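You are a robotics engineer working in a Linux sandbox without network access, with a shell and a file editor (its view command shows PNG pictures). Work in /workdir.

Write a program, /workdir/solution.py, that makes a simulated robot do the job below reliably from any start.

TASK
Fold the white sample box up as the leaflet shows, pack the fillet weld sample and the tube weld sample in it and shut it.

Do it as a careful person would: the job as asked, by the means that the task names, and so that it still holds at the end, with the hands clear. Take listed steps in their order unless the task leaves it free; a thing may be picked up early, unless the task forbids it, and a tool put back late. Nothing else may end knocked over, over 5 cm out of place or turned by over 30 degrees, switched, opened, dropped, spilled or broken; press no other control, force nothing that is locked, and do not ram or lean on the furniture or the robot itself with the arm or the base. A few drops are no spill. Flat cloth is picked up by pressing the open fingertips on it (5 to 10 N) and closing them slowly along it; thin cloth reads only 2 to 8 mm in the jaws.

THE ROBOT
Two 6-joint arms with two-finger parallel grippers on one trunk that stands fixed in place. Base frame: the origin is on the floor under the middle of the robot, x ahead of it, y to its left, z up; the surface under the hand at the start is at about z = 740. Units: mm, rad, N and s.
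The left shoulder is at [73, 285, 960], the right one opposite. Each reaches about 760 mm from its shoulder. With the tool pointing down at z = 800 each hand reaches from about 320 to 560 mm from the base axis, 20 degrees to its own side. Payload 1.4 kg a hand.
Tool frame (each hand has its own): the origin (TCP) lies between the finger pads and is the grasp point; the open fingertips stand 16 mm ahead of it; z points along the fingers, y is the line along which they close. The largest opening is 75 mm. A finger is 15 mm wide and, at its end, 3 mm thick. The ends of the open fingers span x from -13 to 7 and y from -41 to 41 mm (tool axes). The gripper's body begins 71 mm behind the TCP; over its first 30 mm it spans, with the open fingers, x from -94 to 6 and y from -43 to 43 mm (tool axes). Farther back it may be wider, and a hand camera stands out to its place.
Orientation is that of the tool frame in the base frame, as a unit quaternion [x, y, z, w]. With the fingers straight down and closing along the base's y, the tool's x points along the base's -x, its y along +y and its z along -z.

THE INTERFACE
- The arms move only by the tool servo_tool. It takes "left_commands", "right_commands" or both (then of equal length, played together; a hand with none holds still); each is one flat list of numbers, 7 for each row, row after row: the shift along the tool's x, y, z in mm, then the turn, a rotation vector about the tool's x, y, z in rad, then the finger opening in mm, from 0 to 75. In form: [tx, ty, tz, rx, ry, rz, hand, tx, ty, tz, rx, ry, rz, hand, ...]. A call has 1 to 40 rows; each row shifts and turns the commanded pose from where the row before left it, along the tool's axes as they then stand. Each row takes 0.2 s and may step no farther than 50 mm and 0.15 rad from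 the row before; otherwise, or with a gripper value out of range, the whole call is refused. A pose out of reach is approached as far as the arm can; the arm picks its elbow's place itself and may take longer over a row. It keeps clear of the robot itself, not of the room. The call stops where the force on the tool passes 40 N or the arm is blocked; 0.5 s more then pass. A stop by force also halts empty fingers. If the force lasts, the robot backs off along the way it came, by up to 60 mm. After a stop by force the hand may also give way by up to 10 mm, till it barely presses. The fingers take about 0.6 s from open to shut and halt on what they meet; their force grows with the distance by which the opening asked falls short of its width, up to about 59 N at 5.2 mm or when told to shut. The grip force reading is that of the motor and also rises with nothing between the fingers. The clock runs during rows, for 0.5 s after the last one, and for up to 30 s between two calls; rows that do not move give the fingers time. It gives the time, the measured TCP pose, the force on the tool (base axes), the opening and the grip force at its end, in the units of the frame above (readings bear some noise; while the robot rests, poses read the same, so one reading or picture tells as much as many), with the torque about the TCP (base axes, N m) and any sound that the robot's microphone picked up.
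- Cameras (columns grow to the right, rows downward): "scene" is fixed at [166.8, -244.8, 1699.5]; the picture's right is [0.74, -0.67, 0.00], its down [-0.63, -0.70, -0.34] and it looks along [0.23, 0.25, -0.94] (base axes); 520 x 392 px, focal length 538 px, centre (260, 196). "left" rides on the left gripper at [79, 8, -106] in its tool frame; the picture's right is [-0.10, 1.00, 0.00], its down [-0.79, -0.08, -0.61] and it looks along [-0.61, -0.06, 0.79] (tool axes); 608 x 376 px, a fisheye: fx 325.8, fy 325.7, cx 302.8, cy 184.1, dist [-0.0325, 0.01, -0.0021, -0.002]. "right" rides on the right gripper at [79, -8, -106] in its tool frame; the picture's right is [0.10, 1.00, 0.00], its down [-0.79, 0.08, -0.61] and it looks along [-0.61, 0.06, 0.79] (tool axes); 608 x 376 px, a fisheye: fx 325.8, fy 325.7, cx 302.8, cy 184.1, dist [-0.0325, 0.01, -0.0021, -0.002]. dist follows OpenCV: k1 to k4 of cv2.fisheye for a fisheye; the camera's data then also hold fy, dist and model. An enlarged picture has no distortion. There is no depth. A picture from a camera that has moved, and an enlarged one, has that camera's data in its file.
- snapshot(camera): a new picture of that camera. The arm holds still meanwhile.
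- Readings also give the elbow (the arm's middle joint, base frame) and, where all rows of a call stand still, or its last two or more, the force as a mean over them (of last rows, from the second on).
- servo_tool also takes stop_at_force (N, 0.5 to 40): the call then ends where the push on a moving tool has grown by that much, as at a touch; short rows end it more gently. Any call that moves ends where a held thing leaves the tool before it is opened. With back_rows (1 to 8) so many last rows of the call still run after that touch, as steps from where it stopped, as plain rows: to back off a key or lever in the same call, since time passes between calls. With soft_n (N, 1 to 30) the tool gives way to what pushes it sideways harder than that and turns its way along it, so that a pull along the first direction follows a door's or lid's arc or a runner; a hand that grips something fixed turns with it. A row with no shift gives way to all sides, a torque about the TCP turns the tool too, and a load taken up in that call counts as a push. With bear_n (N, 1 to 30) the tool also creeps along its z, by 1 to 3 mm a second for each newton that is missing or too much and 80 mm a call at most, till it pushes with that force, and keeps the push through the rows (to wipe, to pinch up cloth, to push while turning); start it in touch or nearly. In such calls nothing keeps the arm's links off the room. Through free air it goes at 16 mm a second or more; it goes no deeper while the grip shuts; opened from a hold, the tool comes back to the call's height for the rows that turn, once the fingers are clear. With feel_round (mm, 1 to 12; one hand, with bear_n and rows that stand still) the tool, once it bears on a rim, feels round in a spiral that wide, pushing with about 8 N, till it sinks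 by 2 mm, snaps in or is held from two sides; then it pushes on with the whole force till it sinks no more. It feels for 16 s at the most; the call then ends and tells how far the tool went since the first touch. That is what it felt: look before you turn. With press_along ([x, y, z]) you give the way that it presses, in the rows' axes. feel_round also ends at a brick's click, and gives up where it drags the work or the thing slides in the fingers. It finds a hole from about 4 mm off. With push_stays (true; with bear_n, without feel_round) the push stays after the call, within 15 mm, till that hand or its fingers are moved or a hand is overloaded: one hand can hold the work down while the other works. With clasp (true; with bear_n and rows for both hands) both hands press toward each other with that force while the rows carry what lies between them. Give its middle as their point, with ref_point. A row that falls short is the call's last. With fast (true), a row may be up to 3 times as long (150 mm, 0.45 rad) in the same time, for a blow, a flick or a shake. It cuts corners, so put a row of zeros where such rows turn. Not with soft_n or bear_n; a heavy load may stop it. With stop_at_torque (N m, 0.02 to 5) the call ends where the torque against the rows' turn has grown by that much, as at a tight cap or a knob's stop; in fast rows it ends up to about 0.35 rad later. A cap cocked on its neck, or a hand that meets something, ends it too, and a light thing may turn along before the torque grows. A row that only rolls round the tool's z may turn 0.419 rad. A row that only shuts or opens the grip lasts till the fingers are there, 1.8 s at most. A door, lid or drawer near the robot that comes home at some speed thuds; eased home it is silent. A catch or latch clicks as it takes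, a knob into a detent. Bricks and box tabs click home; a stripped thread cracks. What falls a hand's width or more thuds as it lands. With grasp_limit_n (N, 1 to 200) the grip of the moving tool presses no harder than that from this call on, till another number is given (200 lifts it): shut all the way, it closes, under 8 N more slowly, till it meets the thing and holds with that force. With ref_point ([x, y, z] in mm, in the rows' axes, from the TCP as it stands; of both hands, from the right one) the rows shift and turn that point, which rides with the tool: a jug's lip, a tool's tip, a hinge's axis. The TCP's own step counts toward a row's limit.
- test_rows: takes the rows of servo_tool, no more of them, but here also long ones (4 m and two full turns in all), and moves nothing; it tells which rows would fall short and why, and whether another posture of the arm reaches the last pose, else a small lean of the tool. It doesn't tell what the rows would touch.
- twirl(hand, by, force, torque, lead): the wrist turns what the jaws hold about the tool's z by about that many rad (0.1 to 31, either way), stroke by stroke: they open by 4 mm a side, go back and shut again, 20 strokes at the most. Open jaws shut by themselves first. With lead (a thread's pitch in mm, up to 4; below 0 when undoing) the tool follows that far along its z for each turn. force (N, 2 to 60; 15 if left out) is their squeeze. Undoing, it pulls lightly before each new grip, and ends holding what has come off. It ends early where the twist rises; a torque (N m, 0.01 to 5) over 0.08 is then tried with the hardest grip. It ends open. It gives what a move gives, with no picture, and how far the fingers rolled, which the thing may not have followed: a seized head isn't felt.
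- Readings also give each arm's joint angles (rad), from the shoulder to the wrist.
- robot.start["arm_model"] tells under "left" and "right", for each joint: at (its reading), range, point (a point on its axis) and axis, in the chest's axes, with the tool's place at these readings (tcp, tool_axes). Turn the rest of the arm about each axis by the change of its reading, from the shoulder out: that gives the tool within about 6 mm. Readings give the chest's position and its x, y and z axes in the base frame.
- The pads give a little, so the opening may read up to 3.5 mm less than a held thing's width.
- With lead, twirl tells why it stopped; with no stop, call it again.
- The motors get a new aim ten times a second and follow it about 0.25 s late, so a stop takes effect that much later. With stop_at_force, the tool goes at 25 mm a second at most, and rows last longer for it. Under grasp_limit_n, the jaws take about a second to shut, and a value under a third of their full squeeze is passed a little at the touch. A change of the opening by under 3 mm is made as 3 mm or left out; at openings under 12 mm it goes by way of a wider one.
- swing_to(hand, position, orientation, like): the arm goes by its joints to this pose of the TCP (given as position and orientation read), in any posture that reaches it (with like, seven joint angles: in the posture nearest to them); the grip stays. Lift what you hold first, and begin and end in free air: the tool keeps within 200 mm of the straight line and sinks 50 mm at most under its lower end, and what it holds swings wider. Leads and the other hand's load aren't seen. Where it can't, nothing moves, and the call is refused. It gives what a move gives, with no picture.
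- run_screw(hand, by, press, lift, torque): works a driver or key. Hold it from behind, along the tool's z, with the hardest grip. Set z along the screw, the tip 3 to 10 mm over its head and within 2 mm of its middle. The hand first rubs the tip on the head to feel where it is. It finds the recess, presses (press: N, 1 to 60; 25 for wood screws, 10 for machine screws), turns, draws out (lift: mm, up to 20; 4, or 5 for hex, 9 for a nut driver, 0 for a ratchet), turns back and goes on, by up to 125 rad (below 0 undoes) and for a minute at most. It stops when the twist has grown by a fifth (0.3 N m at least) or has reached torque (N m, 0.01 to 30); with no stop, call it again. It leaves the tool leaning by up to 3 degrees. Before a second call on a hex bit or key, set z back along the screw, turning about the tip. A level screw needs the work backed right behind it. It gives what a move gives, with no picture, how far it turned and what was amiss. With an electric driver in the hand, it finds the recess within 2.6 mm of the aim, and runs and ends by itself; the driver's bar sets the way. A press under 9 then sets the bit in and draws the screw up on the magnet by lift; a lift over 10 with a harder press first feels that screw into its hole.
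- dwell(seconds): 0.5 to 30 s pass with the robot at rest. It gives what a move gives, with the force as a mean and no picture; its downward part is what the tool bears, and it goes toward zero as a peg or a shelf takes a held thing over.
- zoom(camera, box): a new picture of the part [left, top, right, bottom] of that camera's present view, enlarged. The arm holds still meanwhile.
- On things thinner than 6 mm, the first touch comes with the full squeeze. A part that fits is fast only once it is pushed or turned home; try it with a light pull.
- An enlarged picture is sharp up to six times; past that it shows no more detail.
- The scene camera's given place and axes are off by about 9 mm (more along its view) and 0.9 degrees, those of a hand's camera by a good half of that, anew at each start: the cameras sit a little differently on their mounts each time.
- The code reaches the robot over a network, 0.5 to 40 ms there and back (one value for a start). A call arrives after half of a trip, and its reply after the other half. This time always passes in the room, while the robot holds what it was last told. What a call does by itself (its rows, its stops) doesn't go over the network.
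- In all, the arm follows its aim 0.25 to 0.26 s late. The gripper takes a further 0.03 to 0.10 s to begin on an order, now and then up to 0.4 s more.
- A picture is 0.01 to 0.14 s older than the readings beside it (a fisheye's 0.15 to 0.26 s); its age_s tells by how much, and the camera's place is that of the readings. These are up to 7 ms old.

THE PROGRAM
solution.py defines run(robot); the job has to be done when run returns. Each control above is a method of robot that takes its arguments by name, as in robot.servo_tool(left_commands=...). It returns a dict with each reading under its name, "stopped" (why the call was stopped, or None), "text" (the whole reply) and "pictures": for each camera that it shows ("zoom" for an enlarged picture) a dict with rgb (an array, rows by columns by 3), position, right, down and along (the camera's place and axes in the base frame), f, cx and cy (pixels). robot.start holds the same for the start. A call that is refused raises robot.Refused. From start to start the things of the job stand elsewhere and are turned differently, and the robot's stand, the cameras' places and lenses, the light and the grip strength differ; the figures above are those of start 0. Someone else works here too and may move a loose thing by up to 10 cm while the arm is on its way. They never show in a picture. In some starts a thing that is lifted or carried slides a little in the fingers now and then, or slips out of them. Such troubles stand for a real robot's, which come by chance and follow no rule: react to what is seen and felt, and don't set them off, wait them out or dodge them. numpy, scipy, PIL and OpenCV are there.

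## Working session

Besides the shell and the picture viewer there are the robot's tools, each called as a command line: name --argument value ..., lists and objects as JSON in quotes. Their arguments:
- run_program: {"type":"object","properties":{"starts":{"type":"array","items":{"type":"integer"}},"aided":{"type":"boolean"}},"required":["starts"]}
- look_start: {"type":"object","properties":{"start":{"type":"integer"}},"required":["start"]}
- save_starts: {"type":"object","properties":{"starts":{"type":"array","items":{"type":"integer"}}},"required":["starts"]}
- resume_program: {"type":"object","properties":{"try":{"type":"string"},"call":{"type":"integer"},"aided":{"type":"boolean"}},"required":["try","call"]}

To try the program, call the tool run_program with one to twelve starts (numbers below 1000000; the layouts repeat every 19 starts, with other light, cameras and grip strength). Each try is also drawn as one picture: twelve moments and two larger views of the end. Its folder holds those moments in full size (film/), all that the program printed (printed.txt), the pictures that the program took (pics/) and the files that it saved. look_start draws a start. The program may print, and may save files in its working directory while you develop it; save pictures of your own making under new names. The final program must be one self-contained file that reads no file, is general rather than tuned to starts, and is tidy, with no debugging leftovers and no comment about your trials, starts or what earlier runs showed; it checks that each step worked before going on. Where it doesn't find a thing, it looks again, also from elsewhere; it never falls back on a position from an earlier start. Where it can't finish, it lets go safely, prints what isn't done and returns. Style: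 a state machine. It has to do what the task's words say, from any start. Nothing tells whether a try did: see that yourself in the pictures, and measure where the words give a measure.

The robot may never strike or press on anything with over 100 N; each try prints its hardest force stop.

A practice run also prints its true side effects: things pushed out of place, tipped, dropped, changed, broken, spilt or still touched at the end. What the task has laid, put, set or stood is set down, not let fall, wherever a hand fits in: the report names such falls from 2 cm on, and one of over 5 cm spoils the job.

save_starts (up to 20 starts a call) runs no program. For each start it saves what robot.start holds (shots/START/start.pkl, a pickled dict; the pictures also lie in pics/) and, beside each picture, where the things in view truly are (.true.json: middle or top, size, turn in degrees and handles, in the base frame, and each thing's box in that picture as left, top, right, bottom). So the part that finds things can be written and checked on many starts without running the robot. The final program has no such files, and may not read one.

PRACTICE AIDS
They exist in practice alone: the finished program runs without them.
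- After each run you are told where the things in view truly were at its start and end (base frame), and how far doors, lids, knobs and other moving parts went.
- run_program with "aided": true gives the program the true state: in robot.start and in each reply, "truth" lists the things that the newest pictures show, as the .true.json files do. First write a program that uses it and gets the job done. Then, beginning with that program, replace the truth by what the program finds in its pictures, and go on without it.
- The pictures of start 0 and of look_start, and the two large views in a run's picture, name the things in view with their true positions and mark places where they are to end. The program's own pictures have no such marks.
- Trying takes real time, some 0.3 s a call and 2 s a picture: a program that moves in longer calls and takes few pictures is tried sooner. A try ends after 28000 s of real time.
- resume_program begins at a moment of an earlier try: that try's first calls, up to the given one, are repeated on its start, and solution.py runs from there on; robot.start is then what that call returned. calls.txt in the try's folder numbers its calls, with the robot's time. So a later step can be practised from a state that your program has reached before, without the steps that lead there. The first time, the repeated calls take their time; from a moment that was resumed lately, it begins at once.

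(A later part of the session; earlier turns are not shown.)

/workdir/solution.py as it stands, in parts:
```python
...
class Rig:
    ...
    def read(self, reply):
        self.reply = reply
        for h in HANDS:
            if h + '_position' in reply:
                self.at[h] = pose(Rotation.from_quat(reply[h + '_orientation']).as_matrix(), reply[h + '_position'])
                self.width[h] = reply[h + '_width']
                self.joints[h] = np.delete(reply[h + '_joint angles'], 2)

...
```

```bash
cd /workdir && cat src/[a-y]_*.py > solution.py && wc -l solution.py && grep -n '.\{131,\}' solution.py; grep -n 'truth\|open(\|pickle\|print(\|TODO\|debug\|log(' solution.py; python3 -m pyflakes solution.py 2>&1 | head; python3 - <<'EOF'
import ast, re, collections
src = open('/workdir/solution.py').read(); tree = ast.parse(src)
words = collections.Counter(re.findall(r'\w+', src))
names = set()
for n in ast.walk(tree):
    if isinstance(n, (ast.FunctionDef, ast.ClassDef)): names.add(n.name)
    if isinstance(n, ast.Name) and isinstance(n.ctx, ast.Store): names.add(n.id)
    if isinstance(n, ast.Attribute) and isinstance(n.ctx, ast.Store): names.add(n.attr)
    if isinstance(n, ast.arg): names.add(n.arg)
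print('used once:', [n for n in names if words[n] == 1])
top = collections.Counter(t.id for n in tree.body if isinstance(n, ast.Assign) for x in n.targets for t in ast.walk(x) if isinstance(t, ast.Name))
top.update(n.name for n in tree.body if isinstance(n, (ast.FunctionDef, ast.ClassDef)))
print('defined twice:', [k for k, v in top.items() if v > 1])
EOF
cat src/c_model.py src/e_table.py
```

```text
2893 solution.py
555:        red, green, blue = np.log(cv2.GaussianBlur(cam.rgb.astype(np.float32), (0, 0), 1.0) + 6).transpose(2, 0, 1)
557:        woody = brownish & (red > math.log(45)) & (np.abs(blue - red - WOOD_TONE) < 0.2)
558:        tone, bright = WOOD_TONE, math.log(120)
840:def arm_truth(hand, read, x, play=1.0):
958:        return arm_truth(hand, read, self.belief.x, self.kept_play(hand, read))[0]
979:        tool, jacobian = arm_truth(view.name, view.read, x)
1133:        return np.log(1 + edges.weight @ shifts).sum() / max(len(creases), 1) + math.log(1 + min(edges.weight.sum(), 150))
2893:    print(f'Not done: {", ".join(task.undone())}; {hindrance}.' if hindrance else 'The box is folded, packed and shut.')
python3.13: No module named pyflakes
used once: []
defined twice: ['TABS']


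# ---- The box as a tree of panels, and the cameras.

TABLE = 740.0
CARD = 3.0


def mirrored(points):
    return [(-x, y) for x, y in points]


def flipped(points):
    return [(x, -y) for x, y in points]


def whole(half):
    return half + mirrored(half)[::-1]


SIDE_SHAPE = [(76.5, -78.2), (135.0, -78.2), (135.0, 78.2), (76.5, 78.2)]
EAR_SHAPE = [(79.7, 78.2), (132.7, 78.2), (132.7, 118.0), (122.5, 137.4), (79.7, 137.4)]
WING_SHAPE = [(72.0, 145.2), (82.0, 147.2), (92.0, 153.7), (102.0, 165.0), (112.0, 180.0), (122.3, 200.0), (122.3, 266.0),
              (72.0, 285.5)]
# name: (parent, a point of the crease, its axis, the outline on the flat blank)
PANELS = {
    'base': (None, None, None, whole([(76.5, -81.5), (76.5, 81.5)])),
    'side+': ('base', (76.5, 0), (0, -1), SIDE_SHAPE),
    'side-': ('base', (-76.5, 0), (0, 1), mirrored(SIDE_SHAPE)),
    'back ear+': ('side+', (0, 78.2), (1, 0), EAR_SHAPE),
    'back ear-': ('side-', (0, 78.2), (1, 0), mirrored(EAR_SHAPE)),
    'front ear+': ('side+', (0, -78.2), (-1, 0), flipped(EAR_SHAPE)),
    'front ear-': ('side-', (0, -78.2), (-1, 0), flipped(mirrored(EAR_SHAPE))),
    'front': ('base', (0, -81.5), (-1, 0), whole([(78.0, -139.8), (78.0, -81.5)])),
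    'top': ('front', (0, -139.8), (-1, 0), whole([(74.0, -146.5), (74.0, -139.8)])),
    'inner': ('top', (0, -146.5), (-1, 0), whole([(71.0, -202.0), (74.0, -146.5)])),
    'back': ('base', (0, 81.5), (1, 0), whole([(76.5, 81.5), (76.5, 139.8)])),
    'lid': ('back', (0, 139.8), (1, 0), whole([(72.0, 139.8), (72.0, 293.0)])),
    'wing+': ('lid', (72.0, 0), (0, -1), WING_SHAPE),
    'wing-': ('lid', (-72.0, 0), (0, 1), mirrored(WING_SHAPE)),
    'flap': ('lid', (0, 293.0), (1, 0), whole([(67.0, 293.0), (55.5, 341.5)])),
}


def panel_poses(angles):
    """Where each panel of the flat blank (mid-plane at z = 0) lies in the box frame, for crease angles in degrees."""
    poses = {}
    for name, (parent, point, axis, _) in PANELS.items():
        if parent is None:
            poses[name] = pose(p=(0, 0, CARD / 2))
        else:
            R = rot(np.array([*axis, 0.0]) * math.radians(angles.get(name, 0.0)))
            p = np.array([*point, 0.0])
            poses[name] = poses[parent] @ pose(R, p - R @ p)
    return poses


class Camera:
    """A picture with its lens."""

    def __init__(self, picture):
        self.rgb = np.asarray(picture['rgb'])
        axes = np.column_stack([picture['right'], picture['down'], picture['along']])
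        u, _, vt = np.linalg.svd(axes)
        self.T = pose(u @ vt, picture['position'])
        self.f = np.array([picture['f'], picture.get('fy', picture['f'])], float)
        self.centre = np.array([picture['cx'], picture['cy']], float) - 0.5
        self.dist = np.asarray(picture['dist'], float) if picture.get('model') == 'fisheye' else None
        self.size = np.array(self.rgb.shape[1::-1])

    def pixels(self, P):
        """Pixels of points given in the camera's frame."""
        if self.dist is None:
            return self.centre + self.f * P[..., :2] / np.maximum(P[..., 2:], 1e-3)
        r = np.maximum(np.hypot(P[..., 0], P[..., 1]), 1e-9)
        t = np.minimum(np.arctan2(r, P[..., 2]), 1.4)
        k, s = self.dist, t * t
        return self.centre + self.f * P[..., :2] * (t * (1 + s * (k[0] + s * (k[1] + s * (k[2] + s * k[3])))) / r)[..., None]

    def rays(self, uv):
        """Unit rays, in the camera's frame, through pixels."""
        m = (np.asarray(uv, float) - self.centre) / self.f
        if self.dist is None:
            d = np.concatenate([m, np.ones_like(m[..., :1])], -1)
            return d / np.linalg.norm(d, axis=-1, keepdims=True)
        r = np.maximum(np.linalg.norm(m, axis=-1), 1e-9)
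        t, k = r.copy(), self.dist
        for _ in range(8):
            s = t * t
            t = r / (1 + s * (k[0] + s * (k[1] + s * (k[2] + s * k[3]))))
        return np.concatenate([m * (np.sin(t) / r)[..., None], np.cos(t)[..., None]], -1)


# ---- Seeing the samples and whatever else stands on the table.

CELL = 10.0
VOXELS = np.stack(np.meshgrid(np.arange(150, 861, CELL), np.arange(-640, 641, CELL), TABLE + np.arange(0, 301, 25),
                              indexing='ij'), -1)


def on_table(x, y, degrees, height=0.0):
    return pose(about(UP, degrees), (x, y, height))


class Kind:
    """A kind of weld sample: its size, the height of the face that shows, how thick and how far up it is at the grip."""

    def __init__(self, name, size, face, thickness, clearance, blots=()):
        self.name, self.size, self.blots = name, np.array(size, float), blots
        self.thickness, self.clearance = thickness, clearance
        self.faces = [CUBE * self.size * [0.5, 0.5, 0] + face * UP]
        self.flanks = [CUBE * [*self.size[:2] / 2, face / 2] + face / 2 * UP]


KINDS = [Kind('fillet weld sample', (80, 40, 18), 3.0, 3.0, 6.0, [CUBE * (40, 3, 7.5) + 10.5 * UP]),
         Kind('tube weld sample', (90, 20, 20), 20.0, 20.0, 4.0)]


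class Sample:
    """A weld sample that was seen, with its pose and how well its shape fitted."""

    def __init__(self, kind, T, score=0.0):
        self.kind, self.T, self.score = kind, T, score

    def moved(self, T):
        return Sample(self.kind, T @ self.T)

    def points(self):
        return apply(self.T, np.array([(x, y, 1.0) for x in np.linspace(-0.5, 0.5, 7) for y in (-0.5, 0, 0.5)]) * self.kind.size)

    def distance(self, other):
        return np.linalg.norm(self.T[:2, 3] - other.T[:2, 3])


def steel_evidence(view, card):
    """Above zero where a picture is as blue as the samples' upper faces, which are bluer than card."""
    on_card = (cv2.dilate(card, np.ones((7, 7))) > 0) & (view.usable > 0)
    card_tone = np.percentile(view.pale[on_card], 65) if on_card.any() else 0.0
    return np.clip((view.pale - np.where(on_card, max(card_tone, 0.4) + 0.1, 0.24)) / 0.08, -1, 1)


def spot_samples(view, C, card, steel):
    """The samples that show in a view."""
    found = []
    _, _, stats, centres = cv2.connectedComponentsWithStats((steel * view.usable > 0).astype(np.uint8))
    for area, centre in zip(stats[1:, 4], centres[1:]):
        ray = C[:3, :3] @ view.cam.rays(centre)
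        distance = (TABLE + 10 - C[2, 3]) / min(ray[2], -0.01)
        place = C[:2, 3] + distance * ray[:2]
        mapped = np.all((place > VOXELS[0, 0, 0, :2]) & (place < VOXELS[-1, -1, 0, :2]))
        if ray[2] > -0.35 or not mapped or not 450 < area * distance ** 2 / view.cam.f.prod() / -ray[2] < 5000:
            continue
        for kind in KINDS:
            best = (0, *place, 0.0)
            for reach, turns, cell in ((26, np.arange(0, 180, 12), 2.0), (6, np.arange(-9, 10, 1.5), 1.0)):
                best = best_places(view, C, steel, kind.faces, np.array(best[1:3]), reach, best[3] + np.radians(turns), cell, 7,
                                   kind.flanks, kind.blots)[0]
            found.append(Sample(kind, pose(p=CARD * sample(card, centre) * UP) @ box_pose(best[1:]), best[0]))
    samples = []
    for new in sorted(found, key=lambda new: -new.score):
        if new.score > 0.6 and all(new.distance(old) > 32 for old in samples):
            samples.append(new)
    return samples


class Table:
    """The table's top and what stands on it: room through which a camera has seen wood is free."""

    def __init__(self):
        self.free = np.zeros(VOXELS.shape[:3], bool)
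        self.wood, self.other, self.roomy, self.top, self.taken = np.zeros((5, *VOXELS.shape[:2]), np.uint8)
        self.obstacles, self.walls = np.zeros((0, 3)), (np.zeros((2, 0)), np.zeros(0))

    def carve(self, view, C, known, samples):
        """Takes in a view, in which known marks the box."""
        Q = apply(inv(C), VOXELS)
        uv, known, square = view.cam.pixels(Q), cv2.dilate(known, np.ones((9, 9))) > 0, np.ones((3, 3))

        def shows(mask, level=slice(None)):
            return (Q[:, :, level, 2] > 40) & (sample(cv2.erode(mask * view.usable, square), uv[:, :, level]) > 0.99)

        free = shows(view.wood | known)
        for thing in samples:
            free[np.linalg.norm(VOXELS[..., :2] - thing.T[:2, 3], axis=-1) < 72] = True
        self.free |= free
        self.roomy |= ndimage.binary_erosion(free[..., 0], square)
        self.wood |= shows(view.wood, 0)
        self.other |= shows(~view.wood & ~known, 0)
        ground = cv2.morphologyEx(self.wood & ~self.other, cv2.MORPH_OPEN, square)
        if ground.any():
            self.top = cv2.fillConvexPoly(0 * ground, cv2.convexHull(cv2.findNonZero(ground)), 1)
        self.taken = cv2.erode(self.top, square, iterations=2) & self.other & ~self.roomy
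        footing = cv2.morphologyEx(self.taken * ~self.free[..., 0], cv2.MORPH_OPEN, square)
        blocked = np.logical_and.accumulate(~self.free, -1) & (footing[..., None] > 0)
        skin = blocked & ~ndimage.binary_erosion(blocked, np.ones((5, 5, 1)))
        self.obstacles = VOXELS[::2, ::2][skin[::2, ::2]] + 12 * UP

    def wall_in(self, places):
        """Takes it that a wall stands along each of the table's edges that has all these places well before it."""
        if self.top.any():
            corners = cv2.approxPolyDP(cv2.convexHull(cv2.findNonZero(self.top)), 2.0, True)[:, 0]
            normals, offsets = half_planes(anticlockwise(VOXELS[corners[:, 1], corners[:, 0], 0, :2]))
            behind = (places[:, :2] @ normals - offsets).min(0) > 40
            self.walls = normals[:, behind], offsets[behind] - CELL

    def wall_gap(self, points):
        return (points[..., :2] @ self.walls[0] - self.walls[1]).min(-1, initial=np.inf)

    def cells(self, points):
        index = np.round((points[..., :2] - VOXELS[0, 0, 0, :2]) / CELL).astype(int)
        return tuple(np.moveaxis(np.clip(index, 0, np.array(self.top.shape) - 1), -1, 0))

    def depth(self, points):
        """How far points are inside the table's edges."""
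        return CELL * ndimage.distance_transform_edt(self.top)[self.cells(points)]

    def gap(self, points, samples=()):
        """How far points are from anything that stands on the table, and from these samples."""
        taken = self.taken > 0
        for thing in samples:
            taken[self.cells(thing.points())] = True
        return CELL * ndimage.distance_transform_edt(~taken)[self.cells(points)]
```

```bash
cd /workdir && cat src/f_plan.py src/i_pack.py
```

```text
# ---- Room for the arms.

# Balls (x, y, z, radius) round one finger and round the gripper in the tool frame, and round the wrist at its knuckle.
FINGER_BALLS = np.array([(7, -9, 4, 5), (-4, 9, -3, 10), (0, 20, -58, 8), (-36, 16, -46, 9), (-58, 28, -78, 7)], float)
GRIPPER_BALLS = np.array([(x, s * y, z, r) for x, y, z, r in ((-15, 43, -94, 11), (-51, 33, -101, 8), (-98, 30, -74, 11))
                          for s in (1, -1)]
                         + [(-44, 0, -152, 30), (-54, 11, -159, 35), (88, 3, -129, 13), (40, 0, -116, 11)], float)
WRIST_BALLS = np.array([(73, 0, 0, 36), (53, 0, -43, 30), (8, 0, -64, 50)], float)
FOREARM_STOPS, UPPER_ARM_STOPS = np.array([0.2, 0.4, 0.6, 0.8, 1.0]), np.array([0.18, 0.36, 0.54])
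RADII = np.concatenate([FINGER_BALLS[:, 3], FINGER_BALLS[:, 3], GRIPPER_BALLS[:, 3], WRIST_BALLS[:, 3],
                        [33, 33, 33, 35, 42, 38, 38, 38]])
PAST_FINGERS, WRIST_TO_ELBOW, TO_ELBOW = slice(2 * len(FINGER_BALLS), None), slice(-13, -3), slice(-3)
LENS = np.array([82.0, 0.0, -116.0])
AMPLE, TRUNK_MARGIN = 25.0, 12.0


def arm_balls(hand, q, opening):
    T, points, axes = arm_at(hand, q)
    shift = np.asarray(opening)[..., None, None] * [0, 0.5, 0] + np.zeros(q.shape[:-1] + (1, 3))
    local = np.concatenate([(FINGER_BALLS[:, :3] + shift) * [1, s, 1] for s in (1, -1)]
                           + [GRIPPER_BALLS[:, :3] * [1, SIDE[hand], 1] + 0 * shift], -2)
    shoulder, elbow, wrist, knuckle = (points[..., k, None, :] for k in (1, 2, 3, 4))
    ahead = -SIDE[hand] * axes[..., 4, None, :]
    return np.concatenate([local @ np.swapaxes(T[..., :3, :3], -1, -2) + T[..., None, :3, 3],
                           knuckle - WRIST_BALLS[:, :1] * ahead + WRIST_BALLS[:, 2:3] * (knuckle - wrist) / WRIST,
                           wrist + FOREARM_STOPS[:, None] * (elbow - wrist),
                           elbow + UPPER_ARM_STOPS[:, None] * (shoulder - elbow)], -2)


def outside(excess):
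    """The distance from a box, given how far a point lies beyond each pair of its faces."""
    return np.linalg.norm(np.maximum(excess, 0), axis=-1) + np.minimum(excess.max(-1), 0)


def trunk_gap(balls):
    platform = outside(np.maximum(PLATFORM[0] - balls, balls - PLATFORM[1]))
    post = outside(np.stack([np.hypot(balls[..., 0] - ROOT[0], np.abs(balls[..., 1]) - ROOT[1]) - 57,
                             np.maximum(balls[..., 2] - 1023, 880 - balls[..., 2])], -1))
    return (np.minimum(platform, post) - RADII)[..., TO_ELBOW].min(-1)


def platform_gap(points):
    """How far ahead of the robot's platform the card is that stands too high to pass under it."""
    return np.where(points[..., 2] > TABLE + 25, points[..., 0] - PLATFORM[1, 0], np.inf).min(-1)


def arms_gap(one, other):
    """The least gap between one arm along its whole way and each pose of the other."""
    a = one.reshape(-1, 3)
    square = dot(a, a) + dot(other, other)[..., None] - 2 * other @ a.T
    gaps = np.sqrt(np.maximum(square, 0)) - np.tile(RADII, len(a) // len(RADII))
    return (gaps.min(-1) - RADII).min(-1) + 6


def gripper_gap(points, opening):
    """How far points in the tool frame are from the fingers, the gripper's body and its camera."""
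    x, y, z = np.moveaxis(points, -1, 0)
    across = np.abs(y) - opening / 2
    back, thick = np.interp(z, (-62, -8, 16), (-75, -24, -13)), np.interp(z, (-62, -8, 16), (33, 9, 3.5))
    finger = np.maximum.reduce([x - 7, 0.8 * (back - x), -across, 0.93 * (across - thick), z - 16, -62 - z])
    body = np.maximum.reduce([x - 7, -94 - x, np.abs(y) - np.maximum(45, opening / 2 + 36), z + 62, -200 - z])
    return np.minimum.reduce([finger, body, np.linalg.norm(points - LENS, axis=-1) - 24])


def panel_points(outline, spacing=9.0):
    low, high = outline.min(0), outline.max(0)
    grid = np.stack(np.meshgrid(*(np.linspace(a, b, 2 + int((b - a) / spacing)) for a, b in zip(low, high))), -1).reshape(-1, 2)
    flat = np.vstack([grid[depth_inside(half_planes(outline), grid) > -0.1], outline])
    return np.column_stack([flat, np.zeros(len(flat))])


PANEL_POINTS = dict(zip(NAMES, map(panel_points, OUTLINES)))


def card_points(angles, but=()):
    """Points on the panels that stand up from the table, in the box frame."""
    points = np.vstack([apply(T, PANEL_POINTS[name]) for name, T in panel_poses(angles).items() if name not in but])
    return points[points[:, 2] > 6]


def arm_room(world, hand, T):
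    """A quick measure of the room that an arm has at poses, by its reach, its joints' ends, the walls and the trunk."""
    q, stretch = world.joints(hand, T)
    room = np.minimum.reduce([4 * stretch, np.degrees(q[:, 2] - FOREARM_BEND) - 5, spare_turn(q),
                              world.table.wall_gap(T[:, :3, 3] - 200 * T[:, :3, 2]) - 50])
    near = (room > 0) & (T[:, 0, 3] < 360)
    room[near] = np.minimum(room[near], trunk_gap(arm_balls(hand, q[near], 30.0)) - TRUNK_MARGIN)
    return room


class Poses:
    """Poses of one hand in the base frame, with how much room the arm has at each."""

    def __init__(self, world, hand, T, opening, push, point=TIP):
        self.hand, self.T, self.opening = hand, T, opening + np.zeros(len(T))
        self.q, stretch = world.joints(hand, T)
        asked = loaded(hand, self.q, push + np.zeros((len(T), 3)), point)
        self.read, self.asked = arm_balls(hand, self.q, self.opening), arm_balls(hand, asked, self.opening)
        self.true = arm_balls(hand, joints_for(hand, T)[0], self.opening)
        bend = np.minimum(self.q[:, 2], asked[:, 2]) - FOREARM_BEND
        offset = np.linalg.norm(self.asked[:, 0] - self.read[:, 0], axis=1)
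        self.room = np.minimum.reduce([4 * stretch, np.degrees(bend) - 5, spare_turn(self.q), spare_turn(asked) + 4,
                                       (MOST_OFFSET + 35 - offset) / 2,
                                       np.where(T[:, 2, :3] @ TIP + T[:, 2, 3] > TABLE - 3, np.inf, 0),
                                       np.minimum(trunk_gap(self.read), trunk_gap(self.asked)) - TRUNK_MARGIN,
                                       (self.true[:, :, 2] - RADII - TABLE)[:, PAST_FINGERS].min(1),
                                       (world.table.wall_gap(self.true) - RADII).min(1)])

    def pick(self, index):
        part = copy.copy(self)
        for name, value in vars(self).items():
            setattr(part, name, value if name == 'hand' else value[index])
        return part

    def gap_to(self, points, ease=0.0):
        """The room left to these points of the base frame; ease is added for light things that are meant to be near."""
        if not len(points):
            return np.full(len(self.T), AMPLE)
        local = (points - self.T[:, None, :3, 3]) @ self.T[:, :3, :3]
        arm, radii = self.true[:, WRIST_TO_ELBOW], RADII[WRIST_TO_ELBOW]
        square = dot(points, points) + dot(arm, arm)[..., None] - 2 * arm @ points.T
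        gap = np.minimum(gripper_gap(local, self.opening[:, None]).min(1), (np.sqrt(np.abs(square.min(-1))) - radii).min(1))
        return gap + ease

    def gap_from(self, other):
        """The room between each of these poses and all of the other hand's."""
        return np.minimum(arms_gap(other.asked, self.asked) - 10, arms_gap(other.true, self.true) - 14)


def tightness(room, margin=0.0):
    """What little room costs, the more so with a margin; none at all rules a pose out."""
    return np.where(room > 0, np.maximum(AMPLE + margin - room, 0) ** 2 / AMPLE, np.inf)


# ---- Packing the samples.

# Places (x, y, turn) in the box; the first two go together, and so do the last two.
BERTHS = [(0, -32, 0), (0, 40, 0), (-34, 8, 90), (34, 8, 90)]
STOWAGE = np.array([(-64, -62, 0), (64, 76, 60)])
CARRY_HEIGHT, SIGHT_HEIGHT, PICK_OPENING = 95.0, 85.0, 50.0


def grip(kind, finger, slant, lean=0.0, skew=0.0):
    """The tool's pose in a sample's frame, with the fingers' lowest corner just clear of what is under them."""
    R = about(UP, skew) @ about(LENGTHWISE, lean) @ about(CROSSWISE, slant) @ aim(-UP, finger * CROSSWISE)
    T = finger_at(np.zeros(3), R)
    ends = np.vstack([(FINGER_END + [0, kind.thickness / 2 + 6, 0]) * [1, s, 1] for s in (1, -1)])
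    return pose(p=(kind.clearance - apply(T, ends)[:, 2].min()) * UP) @ T


def about_end(kind, tilt, lean):
    """A sample tipped along and across its length, resting on its lowest edge."""
    rise = kind.size[:2] / 2 @ np.abs(np.sin(np.radians([tilt, lean])))
    return pose(about(CROSSWISE, tilt) @ about(LENGTHWISE, lean), rise * UP)


class Carry:
    """A way to pack a sample: the hand, its grip in the sample's frame, its pose in the box frame and the sample's berth."""

    def __init__(self, hand, pick, place, berth):
        self.hand, self.pick, self.place, self.berth = hand, pick, place, berth


def plan_carry(crew, thing):
    """The easiest way to take a sample to a free berth; None if there is none."""
    world, card, kind = crew.world, crew.card(), thing.kind
    others = [other.moved(world.box) for other in world.packed] + [other for other in world.loose if other is not thing]
    others = np.vstack([world.table.obstacles] + [other.points() for other in others])
    berths = [Sample(kind, on_table(x, y, turn + flip, CARD)) for x, y, turn in BERTHS for flip in (0, 180)]
    berths = [b for b in berths
              if np.linalg.norm(b.moved(world.box).points()[:, None, :2] - others[:, :2], axis=-1).min(initial=99) > 14]
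    grips = list(itertools.product((1, -1), range(-40, 41, 10)))
    turns = list(itertools.product((0, 12, -12, 24, -24), (0, 14, -14, 28, -28)))
    picks = np.array([[grip(kind, *one, *turn) for turn in turns] for one in grips])
    pick_cost = np.array([[(slant / 20) ** 2 + (lean / 8) ** 2 + (skew / 10) ** 2 for lean, skew in turns] for _, slant in grips])
    ends = list(itertools.product(berths, (0, 10, -10), (0, 10, -10)))
    sets = np.array([[berth.T @ about_end(kind, tilt, lean) @ grip(kind, *one) for berth, tilt, lean in ends] for one in grips])
    set_cost = np.array([(tilt / 5) ** 2 + (lean / 5) ** 2 for _, tilt, lean in ends])

    def room(hand, T, opening, height):
        flat, waiting = T.reshape(-1, 4, 4), Poses(world, OTHER[hand], STANDBY[OTHER[hand]][None], 75.0, NO_PUSH)
        stops = [Poses(world, hand, hovering(flat, h), wide, NO_PUSH)
                 for h, wide in ((0, kind.thickness), (0, opening), (height, opening))]
        gaps = [np.minimum.reduce([p.room, p.gap_to(card, 6), p.gap_to(others, 8), p.gap_from(waiting)]) for p in stops]
        return np.minimum.reduce(gaps).reshape(T.shape[:2])

    best = (np.inf, None)
    for hand in HANDS if berths else ():
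        taking = pick_cost + tightness(room(hand, thing.T @ picks, PICK_OPENING, SIGHT_HEIGHT))
        if np.isfinite(taking).any():
            setting = set_cost + tightness(room(hand, world.box @ sets, kind.thickness + 14, CARRY_HEIGHT))
            total = taking.min(1) + setting.min(1)
            g = total.argmin()
            if total[g] < best[0]:
                k = setting[g].argmin()
                best = (total[g], Carry(hand, picks[g, taking[g].argmin()], sets[g, k], ends[k][0].T))
    return best[1]


def packing_place(crew, thing):
    """A place to which the box can be slid and at which a hand can pack a sample; None if there is none."""
    world, home = crew.world, crew.world.belief.x[BOX].copy()
    cost = world.slide_cost(PLACES) + (remoteness(PLACES, home) + remoteness(PLACES, [*BETWEEN_ARMS, 0])) / 40
    tried = np.array([home])
    for place in PLACES[np.argsort(cost)[:np.isfinite(cost).sum()]]:
        if len(tried) < 12 and remoteness(tried, place).min() > 60:
            tried, world.belief.x[BOX] = np.vstack([tried, place]), place
            plan, world.belief.x[BOX] = plan_carry(crew, thing), home
            if plan:
                return place
    return None


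def sight(crew, hand, thing):
    """The sample as a hand's camera now finds it, turned the same way round; None if it is nowhere near."""
    for _ in crew.looks(hand, thing.T[:3, 3]):
        found = [new for new in crew.world.spot(hand) if new.distance(thing) < 130 and new.score > 0.7]
        if found:
            new = min(found, key=thing.distance)
            new.T = new.T @ on_table(0, 0, 180 * (new.T[:3, 0] @ thing.T[:3, 0] < 0))
            return new
    return None


def seek(crew, hand, place):
    """Looks round a place till a sample shows that is still to be packed."""
    for _ in crew.looks(hand, place):
        if any(new in crew.world.loose and new.score > 0.7 for new in crew.world.spot(hand)):
            return


def crowding(thing):
    """The shift that takes a sample, given in the box frame, out of the way of the lid's wings and flap."""
    points = thing.points()
    return np.maximum(STOWAGE[0] - points.min(0), 0) + np.minimum(STOWAGE[1] - points.max(0), 0)


def slide_job(thing):
    """Shut fingertips press on a sample in the box and drag it away from the walls."""
    strokes, top, shift = [], apply(thing.T, thing.kind.size * UP), crowding(thing)
    shift, ahead = shift + 10 * np.sign(shift), unit(shift)
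    for hand, (R, cost) in itertools.product(HANDS, zip(HOLD_TURNS[HOLD_COSTS < 3], HOLD_COSTS)):
        def way(place, down=0.0, along=0.0, pace=5.0):
            return Way(finger_at(place, R), 0.0, along * ahead - down * UP, pace)

        ways = [way(top + 70 * UP), way(top + 8 * UP, pace=14), way(top, 7), way(top, 7, 3), way(top + shift, 7, 4),
                way(top + shift, 7, 4)]
        strokes.append(Stroke(hand, cost, ways + [way(top + shift), way(top + shift + 70 * UP, pace=14)]))
    return Job(strokes, pressing([(x, y, 0.0) for x in (-35, 0, 35) for y in (130, 180)]), ['back'])


def carry(crew, thing, plan):
    """Grips a sample and sets it down in the box; True if it was still held when it got there."""
    world, rig, hand, wide, T = crew.world, crew.rig, plan.hand, PICK_OPENING, thing.T @ plan.pick

    def go(*ways, **options):
        return rig.move(hand, *[Way(world.reading_for(hand, w.T), w.opening, w.push, w.pace) for w in ways], **options)

    def holding():
        return 1.0 < rig.width[hand] < 42

    def set_down(T):
        go(Way(hovering(T, 10), 0.0, UP, 14), Way(T, 0.0, -2 * UP, 3), rest=2)
        held, loose = holding(), rig.width[hand] + 15
        go(Way(T, loose, pace=4))
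        go(Way(T, loose), Way(hovering(T, CARRY_HEIGHT), loose, pace=14))
        return held

    go(Way(hovering(T, 22), wide, pace=16))
    rig.settle(hand)
    for T in (T, hovering(T, 4)):  # A wide grip is one on the fillet weld's thin plate instead of its web.
        rig.move(hand, Way(rig.goal[hand], wide, pace=8))
        go(Way(T, wide, pace=6))
        go(Way(T, 0.0, pace=6), rest=4)
        if rig.width[hand] < 32:
            break
    if not holding():
        go(Way(T, wide, pace=8), Way(hovering(T, SIGHT_HEIGHT), wide, pace=16))
        return False
    go(Way(hovering(T, 10), 0.0, UP, 6), Way(hovering(T, SIGHT_HEIGHT), 0.0, UP, 16))
    if not holding():
        return False
    with contextlib.suppress(Trouble):
        for _ in range(3):
            if crew.approach(hand, hovering(plan.place, CARRY_HEIGHT), 0.0):
                return holding() and set_down(world.box @ plan.place)
    if holding():
        crew.travel(hand, hovering(T, SIGHT_HEIGHT), 0.0)
        set_down(T)
    return False
```

```bash
cd /workdir && grep -n 'TABS' src/*.py && ls src && wc -l solution.py
```

```text
src/d_fit.py:8:TABS = [(-59.0, -26.0), (26.0, 59.0)]
src/d_fit.py:46:                tab = NAMES[k] == 'inner' and out[1] < -0.9 and any(lo < p[0] < hi for lo, hi in TABS)
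src/h_strokes.py:212:TABS = 2
src/j_steps.py:67:    clicks = rig.clicks + TABS
src/k_task.py:159:            self.clicked, crew.worked = self.rig.clicks >= TABS, []
a_base.py
b_rig.py
c_model.py
d_fit.py
dev.py
e_table.py
e_world.py
f_plan.py
g_crew.py
h_strokes.py
i_pack.py
j_steps.py
k_task.py
l_run.py
2893 solution.py
```

```bash
cd /workdir && sed -i 's/\bTABS\b/TAB_SPANS/' src/d_fit.py && sed -n 1,12p src/d_fit.py && sed -n 44,48p src/d_fit.py && cat src/[a-y]_*.py > solution.py && grep -n '.\{131,\}' solution.py; python3 - <<'E'
import ast,collections
t=ast.parse(open('/workdir/solution.py').read())
c=collections.Counter()
for n in t.body:
    if isinstance(n,(ast.FunctionDef,ast.ClassDef)): c[n.name]+=1
    elif isinstance(n,ast.Assign):
        for tg in n.targets:
            for x in ast.walk(tg):
                if isinstance(x,ast.Name) and isinstance(x.ctx,ast.Store): c[x.id]+=1
print([k for k,v in c.items() if v>1])
E
python3 -c "import solution; print('ok')"; grep -n 'open(\|truth\|pickle\|\.save\|imwrite' solution.py; cp solution.py tmp/final_candidate_A.py; wc -l solution.py
```

```text
# ---- Seeing the box: the edges of the model are matched with those in a picture.

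NAMES = list(PANELS)
CREASES = NAMES[1:]
SLOTS = [[(s * 24.0, -77.0), (s * 24.0, -72.4), (s * 60.8, -72.4), (s * 60.8, -77.0)] for s in (1, -1)]
TAB_SPANS = [(-59.0, -26.0), (26.0, 59.0)]
PLATFORM = np.array([[-100.0, -450.0, 823.0], [164.0, 450.0, 865.0]])
WOOD_TONE = -0.56
CUBE = np.array(list(itertools.product((-1.0, 1.0), repeat=3)))

            for p in a + np.outer((np.arange(count) + 0.5) / count, b - a):
                cut = not any(depth_inside(bounds, p + 0.6 * out) > 0 for j, bounds in enumerate(BOUNDS) if j != k)
                tab = NAMES[k] == 'inner' and out[1] < -0.9 and any(lo < p[0] < hi for lo, hi in TAB_SPANS)
                samples.append((k, p + 2.5 * tab * out, out, cut, number))
    return map(np.array, zip(*samples))
[]
ok
840:def arm_truth(hand, read, x, play=1.0):
958:        return arm_truth(hand, read, self.belief.x, self.kept_play(hand, read))[0]
979:        tool, jacobian = arm_truth(view.name, view.read, x)
2893 solution.py
```

```bash
cd /workdir && grep -n 'arm_truth\|corrected_pose' src/*.py *.py | grep -v '^solution.py' | head -20; sed -n 836,858p solution.py
```

```text
src/e_world.py:43:def arm_truth(hand, read, x, play=1.0):
src/e_world.py:161:        return arm_truth(hand, read, self.belief.x, self.kept_play(hand, read))[0]
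src/e_world.py:182:        tool, jacobian = arm_truth(view.name, view.read, x)
    e = x[ARM[hand] + FOOT:ARM[hand] + MOUNT]
    return pose(p=e[:3]) @ turned_about(ROOT * [1, SIDE[hand], 1], e[3:])


def arm_truth(hand, read, x, play=1.0):
    """The true tool pose for a read one, and how a point riding on the tool moves with the arm's errors."""
    q = joints_for(hand, read)[0]
    slip, load = joint_slip(hand, q, x, play)
    points, axes = arm_at(hand, q)[1:]

    def jacobian(at):
        J = np.zeros((6, len(ARM_SIGMA)))
        J[:, OFFSET:SAG] = np.vstack([cross(axes, at - points).T, axes.T])
        J[:, SAG:FOOT] = J[:, 1:5] * load
        J[:, FOOT:MOUNT] = np.eye(6)
        J[:3, FOOT + 3:MOUNT] = -skew(at - points[0])
        J[:, PLAY:] = J[:, OFFSET:SAG] * play
        return J

    return foot_error(hand, x) @ arm_at(hand, q + slip)[0], jacobian


class Belief:
```

```bash
cd /workdir && sed -i 's/\barm_truth\b/corrected_pose/' src/e_world.py && cat src/[a-y]_*.py > solution.py && grep -n '.\{131,\}' solution.py; python3 -c "import solution; print('ok')"; grep -n 'truth' solution.py; cp solution.py tmp/final_candidate_A.py; md5sum solution.py
```

```text
ok
360980b95dd300f9049253ae5695ff23  solution.py
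```

run_program --starts '[102,103,104,105,106,107,108,109,110,111]' --aided false

```text
start 102: the program ran to its end; ended at 1104 s after 628 calls; force stops 0; side effects: none; picture: runs/149_start102/film.png
truly, at the start (base frame, mm): white sample box middle [388.0, 127.0, 741.0], turned -6.0 degrees; fillet weld sample middle [502.0, -119.0, 749.0], turned -79.0 degrees; white sample box inside top [388.0, 129.0, 743.0], turned -6.0 degrees; tube weld sample middle [623.0, -99.0, 751.0], turned 14.0 degrees; white sample box inner wall middle [371.0, -47.0, 741.0], turned to -0.0 degrees (shut 90.0, open 0.0); white sample box wall top middle [374.0, -16.0, 741.0], turned to -0.0 degrees (shut 90.0, open 0.0); white sample box front wall middle [377.0, 17.0, 741.0], turned to -0.0 degrees (shut 90.0, open 0.0); white sample box left side middle [283.0, 137.0, 741.0], turned to -0.0 degrees (shut 90.0, open 0.0); white sample box left front ear middle [272.0, 30.0, 741.0], turned to -0.0 degrees (shut 90.0, open 0.0); white sample box left back ear middle [294.0, 244.0, 741.0], turned to 0.0 degrees (shut 90.0, open 0.0); white sample box back wall middle [399.0, 237.0, 741.0], turned to -0.0 degrees (shut 90.0, open 0.0); white sample box right front ear middle [482.0, 9.0, 741.0], turned to -0.0 degrees (shut 90.0, open 0.0); white sample box right side middle [493.0, 116.0, 741.0], turned to -0.0 degrees (shut 90.0, open 0.0); white sample box right back ear middle [504.0, 223.0, 741.0], turned to 0.0 degrees (shut 90.0, open 0.0); white sample box left lid wing middle [316.0, 355.0, 741.0], turned to 0.0 degrees (shut 90.0, open 0.0); white sample box lid middle [410.0, 342.0, 741.0], turned to 0.0 degrees (shut 90.0, open 0.0)
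truly, at the end (base frame, mm): white sample box middle [416.0, -115.0, 741.0], turned 7.0 degrees; white sample box wall top middle [426.0, -192.0, 800.0], turned to 85.5 degrees (shut 90.0, open 0.0); white sample box front wall middle [427.0, -196.0, 771.0], turned to 89.5 degrees (shut 90.0, open 0.0); white sample box inner wall middle [426.0, -189.0, 771.0], turned to 93.7 degrees (shut 90.0, open 0.0); white sample box lid flap middle [425.0, -184.0, 774.0], turned to 87.4 degrees (shut 90.0, open 0.0); white sample box left side middle [341.0, -125.0, 771.0], turned to 90.9 degrees (shut 90.0, open 0.0); white sample box left lid wing middle [344.0, -120.0, 777.0], turned to 90.3 degrees (shut 90.0, open 0.0); white sample box lid middle [415.0, -108.0, 799.0], turned to 92.4 degrees (shut 90.0, open 0.0); white sample box left back ear middle [360.0, -43.0, 770.0], turned to 90.0 degrees (shut 90.0, open 0.0); white sample box right side middle [491.0, -105.0, 771.0], turned to 90.9 degrees (shut 90.0, open 0.0); white sample box back wall middle [405.0, -33.0, 771.0], turned to 87.8 degrees (shut 90.0, open 0.0); large ball finial middle [496.0, 670.0, 766.0], turned -90.0 degrees
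truly, parts that move: white sample box inner wall turns from 90 (shut) to 0 (open) degrees: -0 at the start, -0 to 105.8 on the way, 93.7 at the end; white sample box wall top turns from 90 (shut) to 0 (open) degrees: -0 at the start, -0.3 to 98 on the way, 85.5 at the end; white sample box front wall turns from 90 (shut) to 0 (open) degrees: -0 at the start, -0 to 90.5 on the way, 89.5 at the end; white sample box left side turns from 90 (shut) to 0 (open) degrees: -0 at the start, -0 to 150.6 on the way, 90.9 at the end; white sample box left front ear turns from 90 (shut) to 0 (open) degrees: -0 at the start, -43.2 to 172 on the way, 89.6 at the end; white sample box left back ear turns from 90 (shut) to 0 (open) degrees: 0 at the start, -34.8 to 172 on the way, 90 at the end; white sample box back wall turns from 90 (shut) to 0 (open) degrees: -0 at the start, -1.7 to 90.5 on the way, 87.8 at the end; white sample box right front ear turns from 90 (shut) to 0 (open) degrees: -0 at the start, -71.9 to 172 on the way, 89.6 at the end
The box is folded, packed and shut.

start 103: the program ran to its end; ended at 450 s after 230 calls; force stops 0; side effects: none; picture: runs/149_start103/film.png
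truly, at the start (base frame, mm): white sample box middle [445.0, 154.0, 741.0], turned -10.0 degrees; fillet weld sample middle [326.0, -121.0, 749.0], turned 7.0 degrees; white sample box inside top [446.0, 156.0, 743.0], turned -10.0 degrees; tube weld sample middle [582.0, -92.0, 751.0], turned -48.0 degrees; white sample box inner wall middle [415.0, -18.0, 741.0], turned to -0.0 degrees (shut 90.0, open 0.0); large ball finial middle [446.0, 620.0, 766.0], turned -90.0 degrees; white sample box wall top middle [421.0, 13.0, 741.0], turned to -0.0 degrees (shut 90.0, open 0.0); white sample box left front ear middle [323.0, 66.0, 741.0], turned to -0.0 degrees (shut 90.0, open 0.0); white sample box left lid wing middle [390.0, 387.0, 741.0], turned to 0.0 degrees (shut 90.0, open 0.0); white sample box front wall middle [427.0, 45.0, 741.0], turned to -0.0 degrees (shut 90.0, open 0.0); large ball finial middle [446.0, 690.0, 766.0], turned -90.0 degrees; white sample box lid flap middle [500.0, 467.0, 741.0], turned to 0.0 degrees (shut 90.0, open 0.0); small ball finial middle [516.0, 620.0, 760.0], turned -90.0 degrees; small ball finial middle [516.0, 690.0, 760.0], turned -90.0 degrees; white sample box lid middle [483.0, 367.0, 741.0], turned to 0.0 degrees (shut 90.0, open 0.0); white sample box right front ear middle [531.0, 30.0, 741.0], turned to -0.0 degrees (shut 90.0, open 0.0)
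truly, at the end (base frame, mm): white sample box middle [356.0, 207.0, 742.0], turned 59.0 degrees; fillet weld sample middle [326.0, -121.0, 749.0], turned 7.0 degrees; white sample box inside top [354.0, 208.0, 744.0], turned 59.0 degrees; tube weld sample middle [582.0, -92.0, 751.0], turned -48.0 degrees; white sample box right back ear middle [316.0, 290.0, 775.0], turned to 93.7 degrees (shut 90.0, open 0.0); white sample box right side middle [397.0, 276.0, 772.0], turned to 82.8 degrees (shut 90.0, open 0.0); white sample box left back ear middle [265.0, 204.0, 773.0], turned to 93.4 degrees (shut 90.0, open 0.0); white sample box back wall middle [260.0, 264.0, 742.0], turned to -0.6 degrees (shut 90.0, open 0.0); white sample box right lid wing middle [215.0, 400.0, 741.0], turned to 0.0 degrees (shut 90.0, open 0.0); white sample box lid middle [170.0, 317.0, 741.0], turned to -0.1 degrees (shut 90.0, open 0.0); white sample box left side middle [316.0, 140.0, 771.0], turned to 86.1 degrees (shut 90.0, open 0.0); white sample box right front ear middle [493.0, 240.0, 769.0], turned to -37.3 degrees (shut 90.0, open 0.0); white sample box left lid wing middle [119.0, 238.0, 740.0], turned to 0.0 degrees (shut 90.0, open 0.0); white sample box lid flap middle [83.0, 368.0, 740.0], turned to 0.0 degrees (shut 90.0, open 0.0); white sample box front wall middle [451.0, 151.0, 742.0], turned to 0.3 degrees (shut 90.0, open 0.0); white sample box left front ear middle [394.0, 72.0, 769.0], turned to -38.9 degrees (shut 90.0, open 0.0)
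truly, parts that move: white sample box inner wall turns from 90 (shut) to 0 (open) degrees: -0 at the start, -0 to 0.3 on the way, 0.3 at the end; white sample box wall top turns from 90 (shut) to 0 (open) degrees: -0 at the start, -0.3 to -0 on the way, -0.3 at the end; white sample box left front ear turns from 90 (shut) to 0 (open) degrees: -0 at the start, -77.7 to -0 on the way, -38.9 at the end; white sample box left lid wing turns from 90 (shut) to 0 (open) degrees: 0 at the start, 0 to 0 on the way, 0 at the end; white sample box front wall turns from 90 (shut) to 0 (open) degrees: -0 at the start, -0.1 to 0.7 on the way, 0.3 at the end; white sample box lid flap turns from 90 (shut) to 0 (open) degrees: 0 at the start, 0 to 0 on the way, 0 at the end; white sample box lid turns from 90 (shut) to 0 (open) degrees: 0 at the start, -0.1 to 0.1 on the way, -0.1 at the end; white sample box right front ear turns from 90 (shut) to 0 (open) degrees: -0 at the start, -75.2 to -0 on the way, -37.3 at the end
Not done: folding the box, packing the samples, shutting the lid; turn ear failed (the arms have no room at the front ear+).

start 104: the program ran to its end; ended at 1188 s after 625 calls; force stops 0; side effects: none; picture: runs/149_start104/film.png
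truly, at the start (base frame, mm): white sample box middle [389.0, 110.0, 741.0], turned -13.0 degrees; fillet weld sample middle [457.0, -309.0, 749.0], turned 82.0 degrees; white sample box inside top [389.0, 112.0, 743.0], turned -13.0 degrees; tube weld sample middle [314.0, -231.0, 751.0], turned -67.0 degrees; white sample box left side middle [286.0, 135.0, 741.0], turned to -0.0 degrees (shut 90.0, open 0.0); white sample box left front ear middle [261.0, 30.0, 741.0], turned to -0.0 degrees (shut 90.0, open 0.0); white sample box front wall middle [363.0, 2.0, 741.0], turned to -0.0 degrees (shut 90.0, open 0.0); white sample box wall top middle [356.0, -29.0, 741.0], turned to -0.0 degrees (shut 90.0, open 0.0); white sample box left back ear middle [311.0, 239.0, 741.0], turned to 0.0 degrees (shut 90.0, open 0.0); white sample box back wall middle [414.0, 218.0, 741.0], turned to -0.0 degrees (shut 90.0, open 0.0); white sample box inner wall middle [348.0, -60.0, 741.0], turned to -0.0 degrees (shut 90.0, open 0.0); white sample box right side middle [492.0, 86.0, 741.0], turned to -0.0 degrees (shut 90.0, open 0.0); white sample box right front ear middle [467.0, -19.0, 741.0], turned to -0.0 degrees (shut 90.0, open 0.0); white sample box right back ear middle [516.0, 190.0, 741.0], turned to 0.0 degrees (shut 90.0, open 0.0); white sample box left lid wing middle [348.0, 346.0, 741.0], turned to 0.0 degrees (shut 90.0, open 0.0); white sample box lid middle [439.0, 321.0, 741.0], turned to 0.0 degrees (shut 90.0, open 0.0)
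truly, at the end (base frame, mm): white sample box wall top middle [388.0, -208.0, 800.0], turned to 90.4 degrees (shut 90.0, open 0.0); white sample box front wall middle [388.0, -211.0, 771.0], turned to 89.5 degrees (shut 90.0, open 0.0); white sample box inner wall middle [388.0, -204.0, 771.0], turned to 88.9 degrees (shut 90.0, open 0.0); white sample box lid flap middle [388.0, -200.0, 771.0], turned to 86.1 degrees (shut 90.0, open 0.0); white sample box left side middle [311.0, -130.0, 771.0], turned to 89.5 degrees (shut 90.0, open 0.0); white sample box left lid wing middle [316.0, -125.0, 775.0], turned to 89.5 degrees (shut 90.0, open 0.0); white sample box lid middle [388.0, -122.0, 797.0], turned to 93.7 degrees (shut 90.0, open 0.0); large ball finial middle [396.0, 570.0, 766.0], turned -90.0 degrees; white sample box right side middle [464.0, -129.0, 771.0], turned to 89.9 degrees (shut 90.0, open 0.0); small ball finial middle [466.0, 570.0, 760.0], turned -90.0 degrees; white sample box back wall middle [388.0, -47.0, 771.0], turned to 87.9 degrees (shut 90.0, open 0.0); large ball finial middle [396.0, 640.0, 766.0], turned -90.0 degrees; small ball finial middle [466.0, 640.0, 760.0], turned -90.0 degrees; small ball finial middle [531.0, 605.0, 760.0], turned -90.0 degrees
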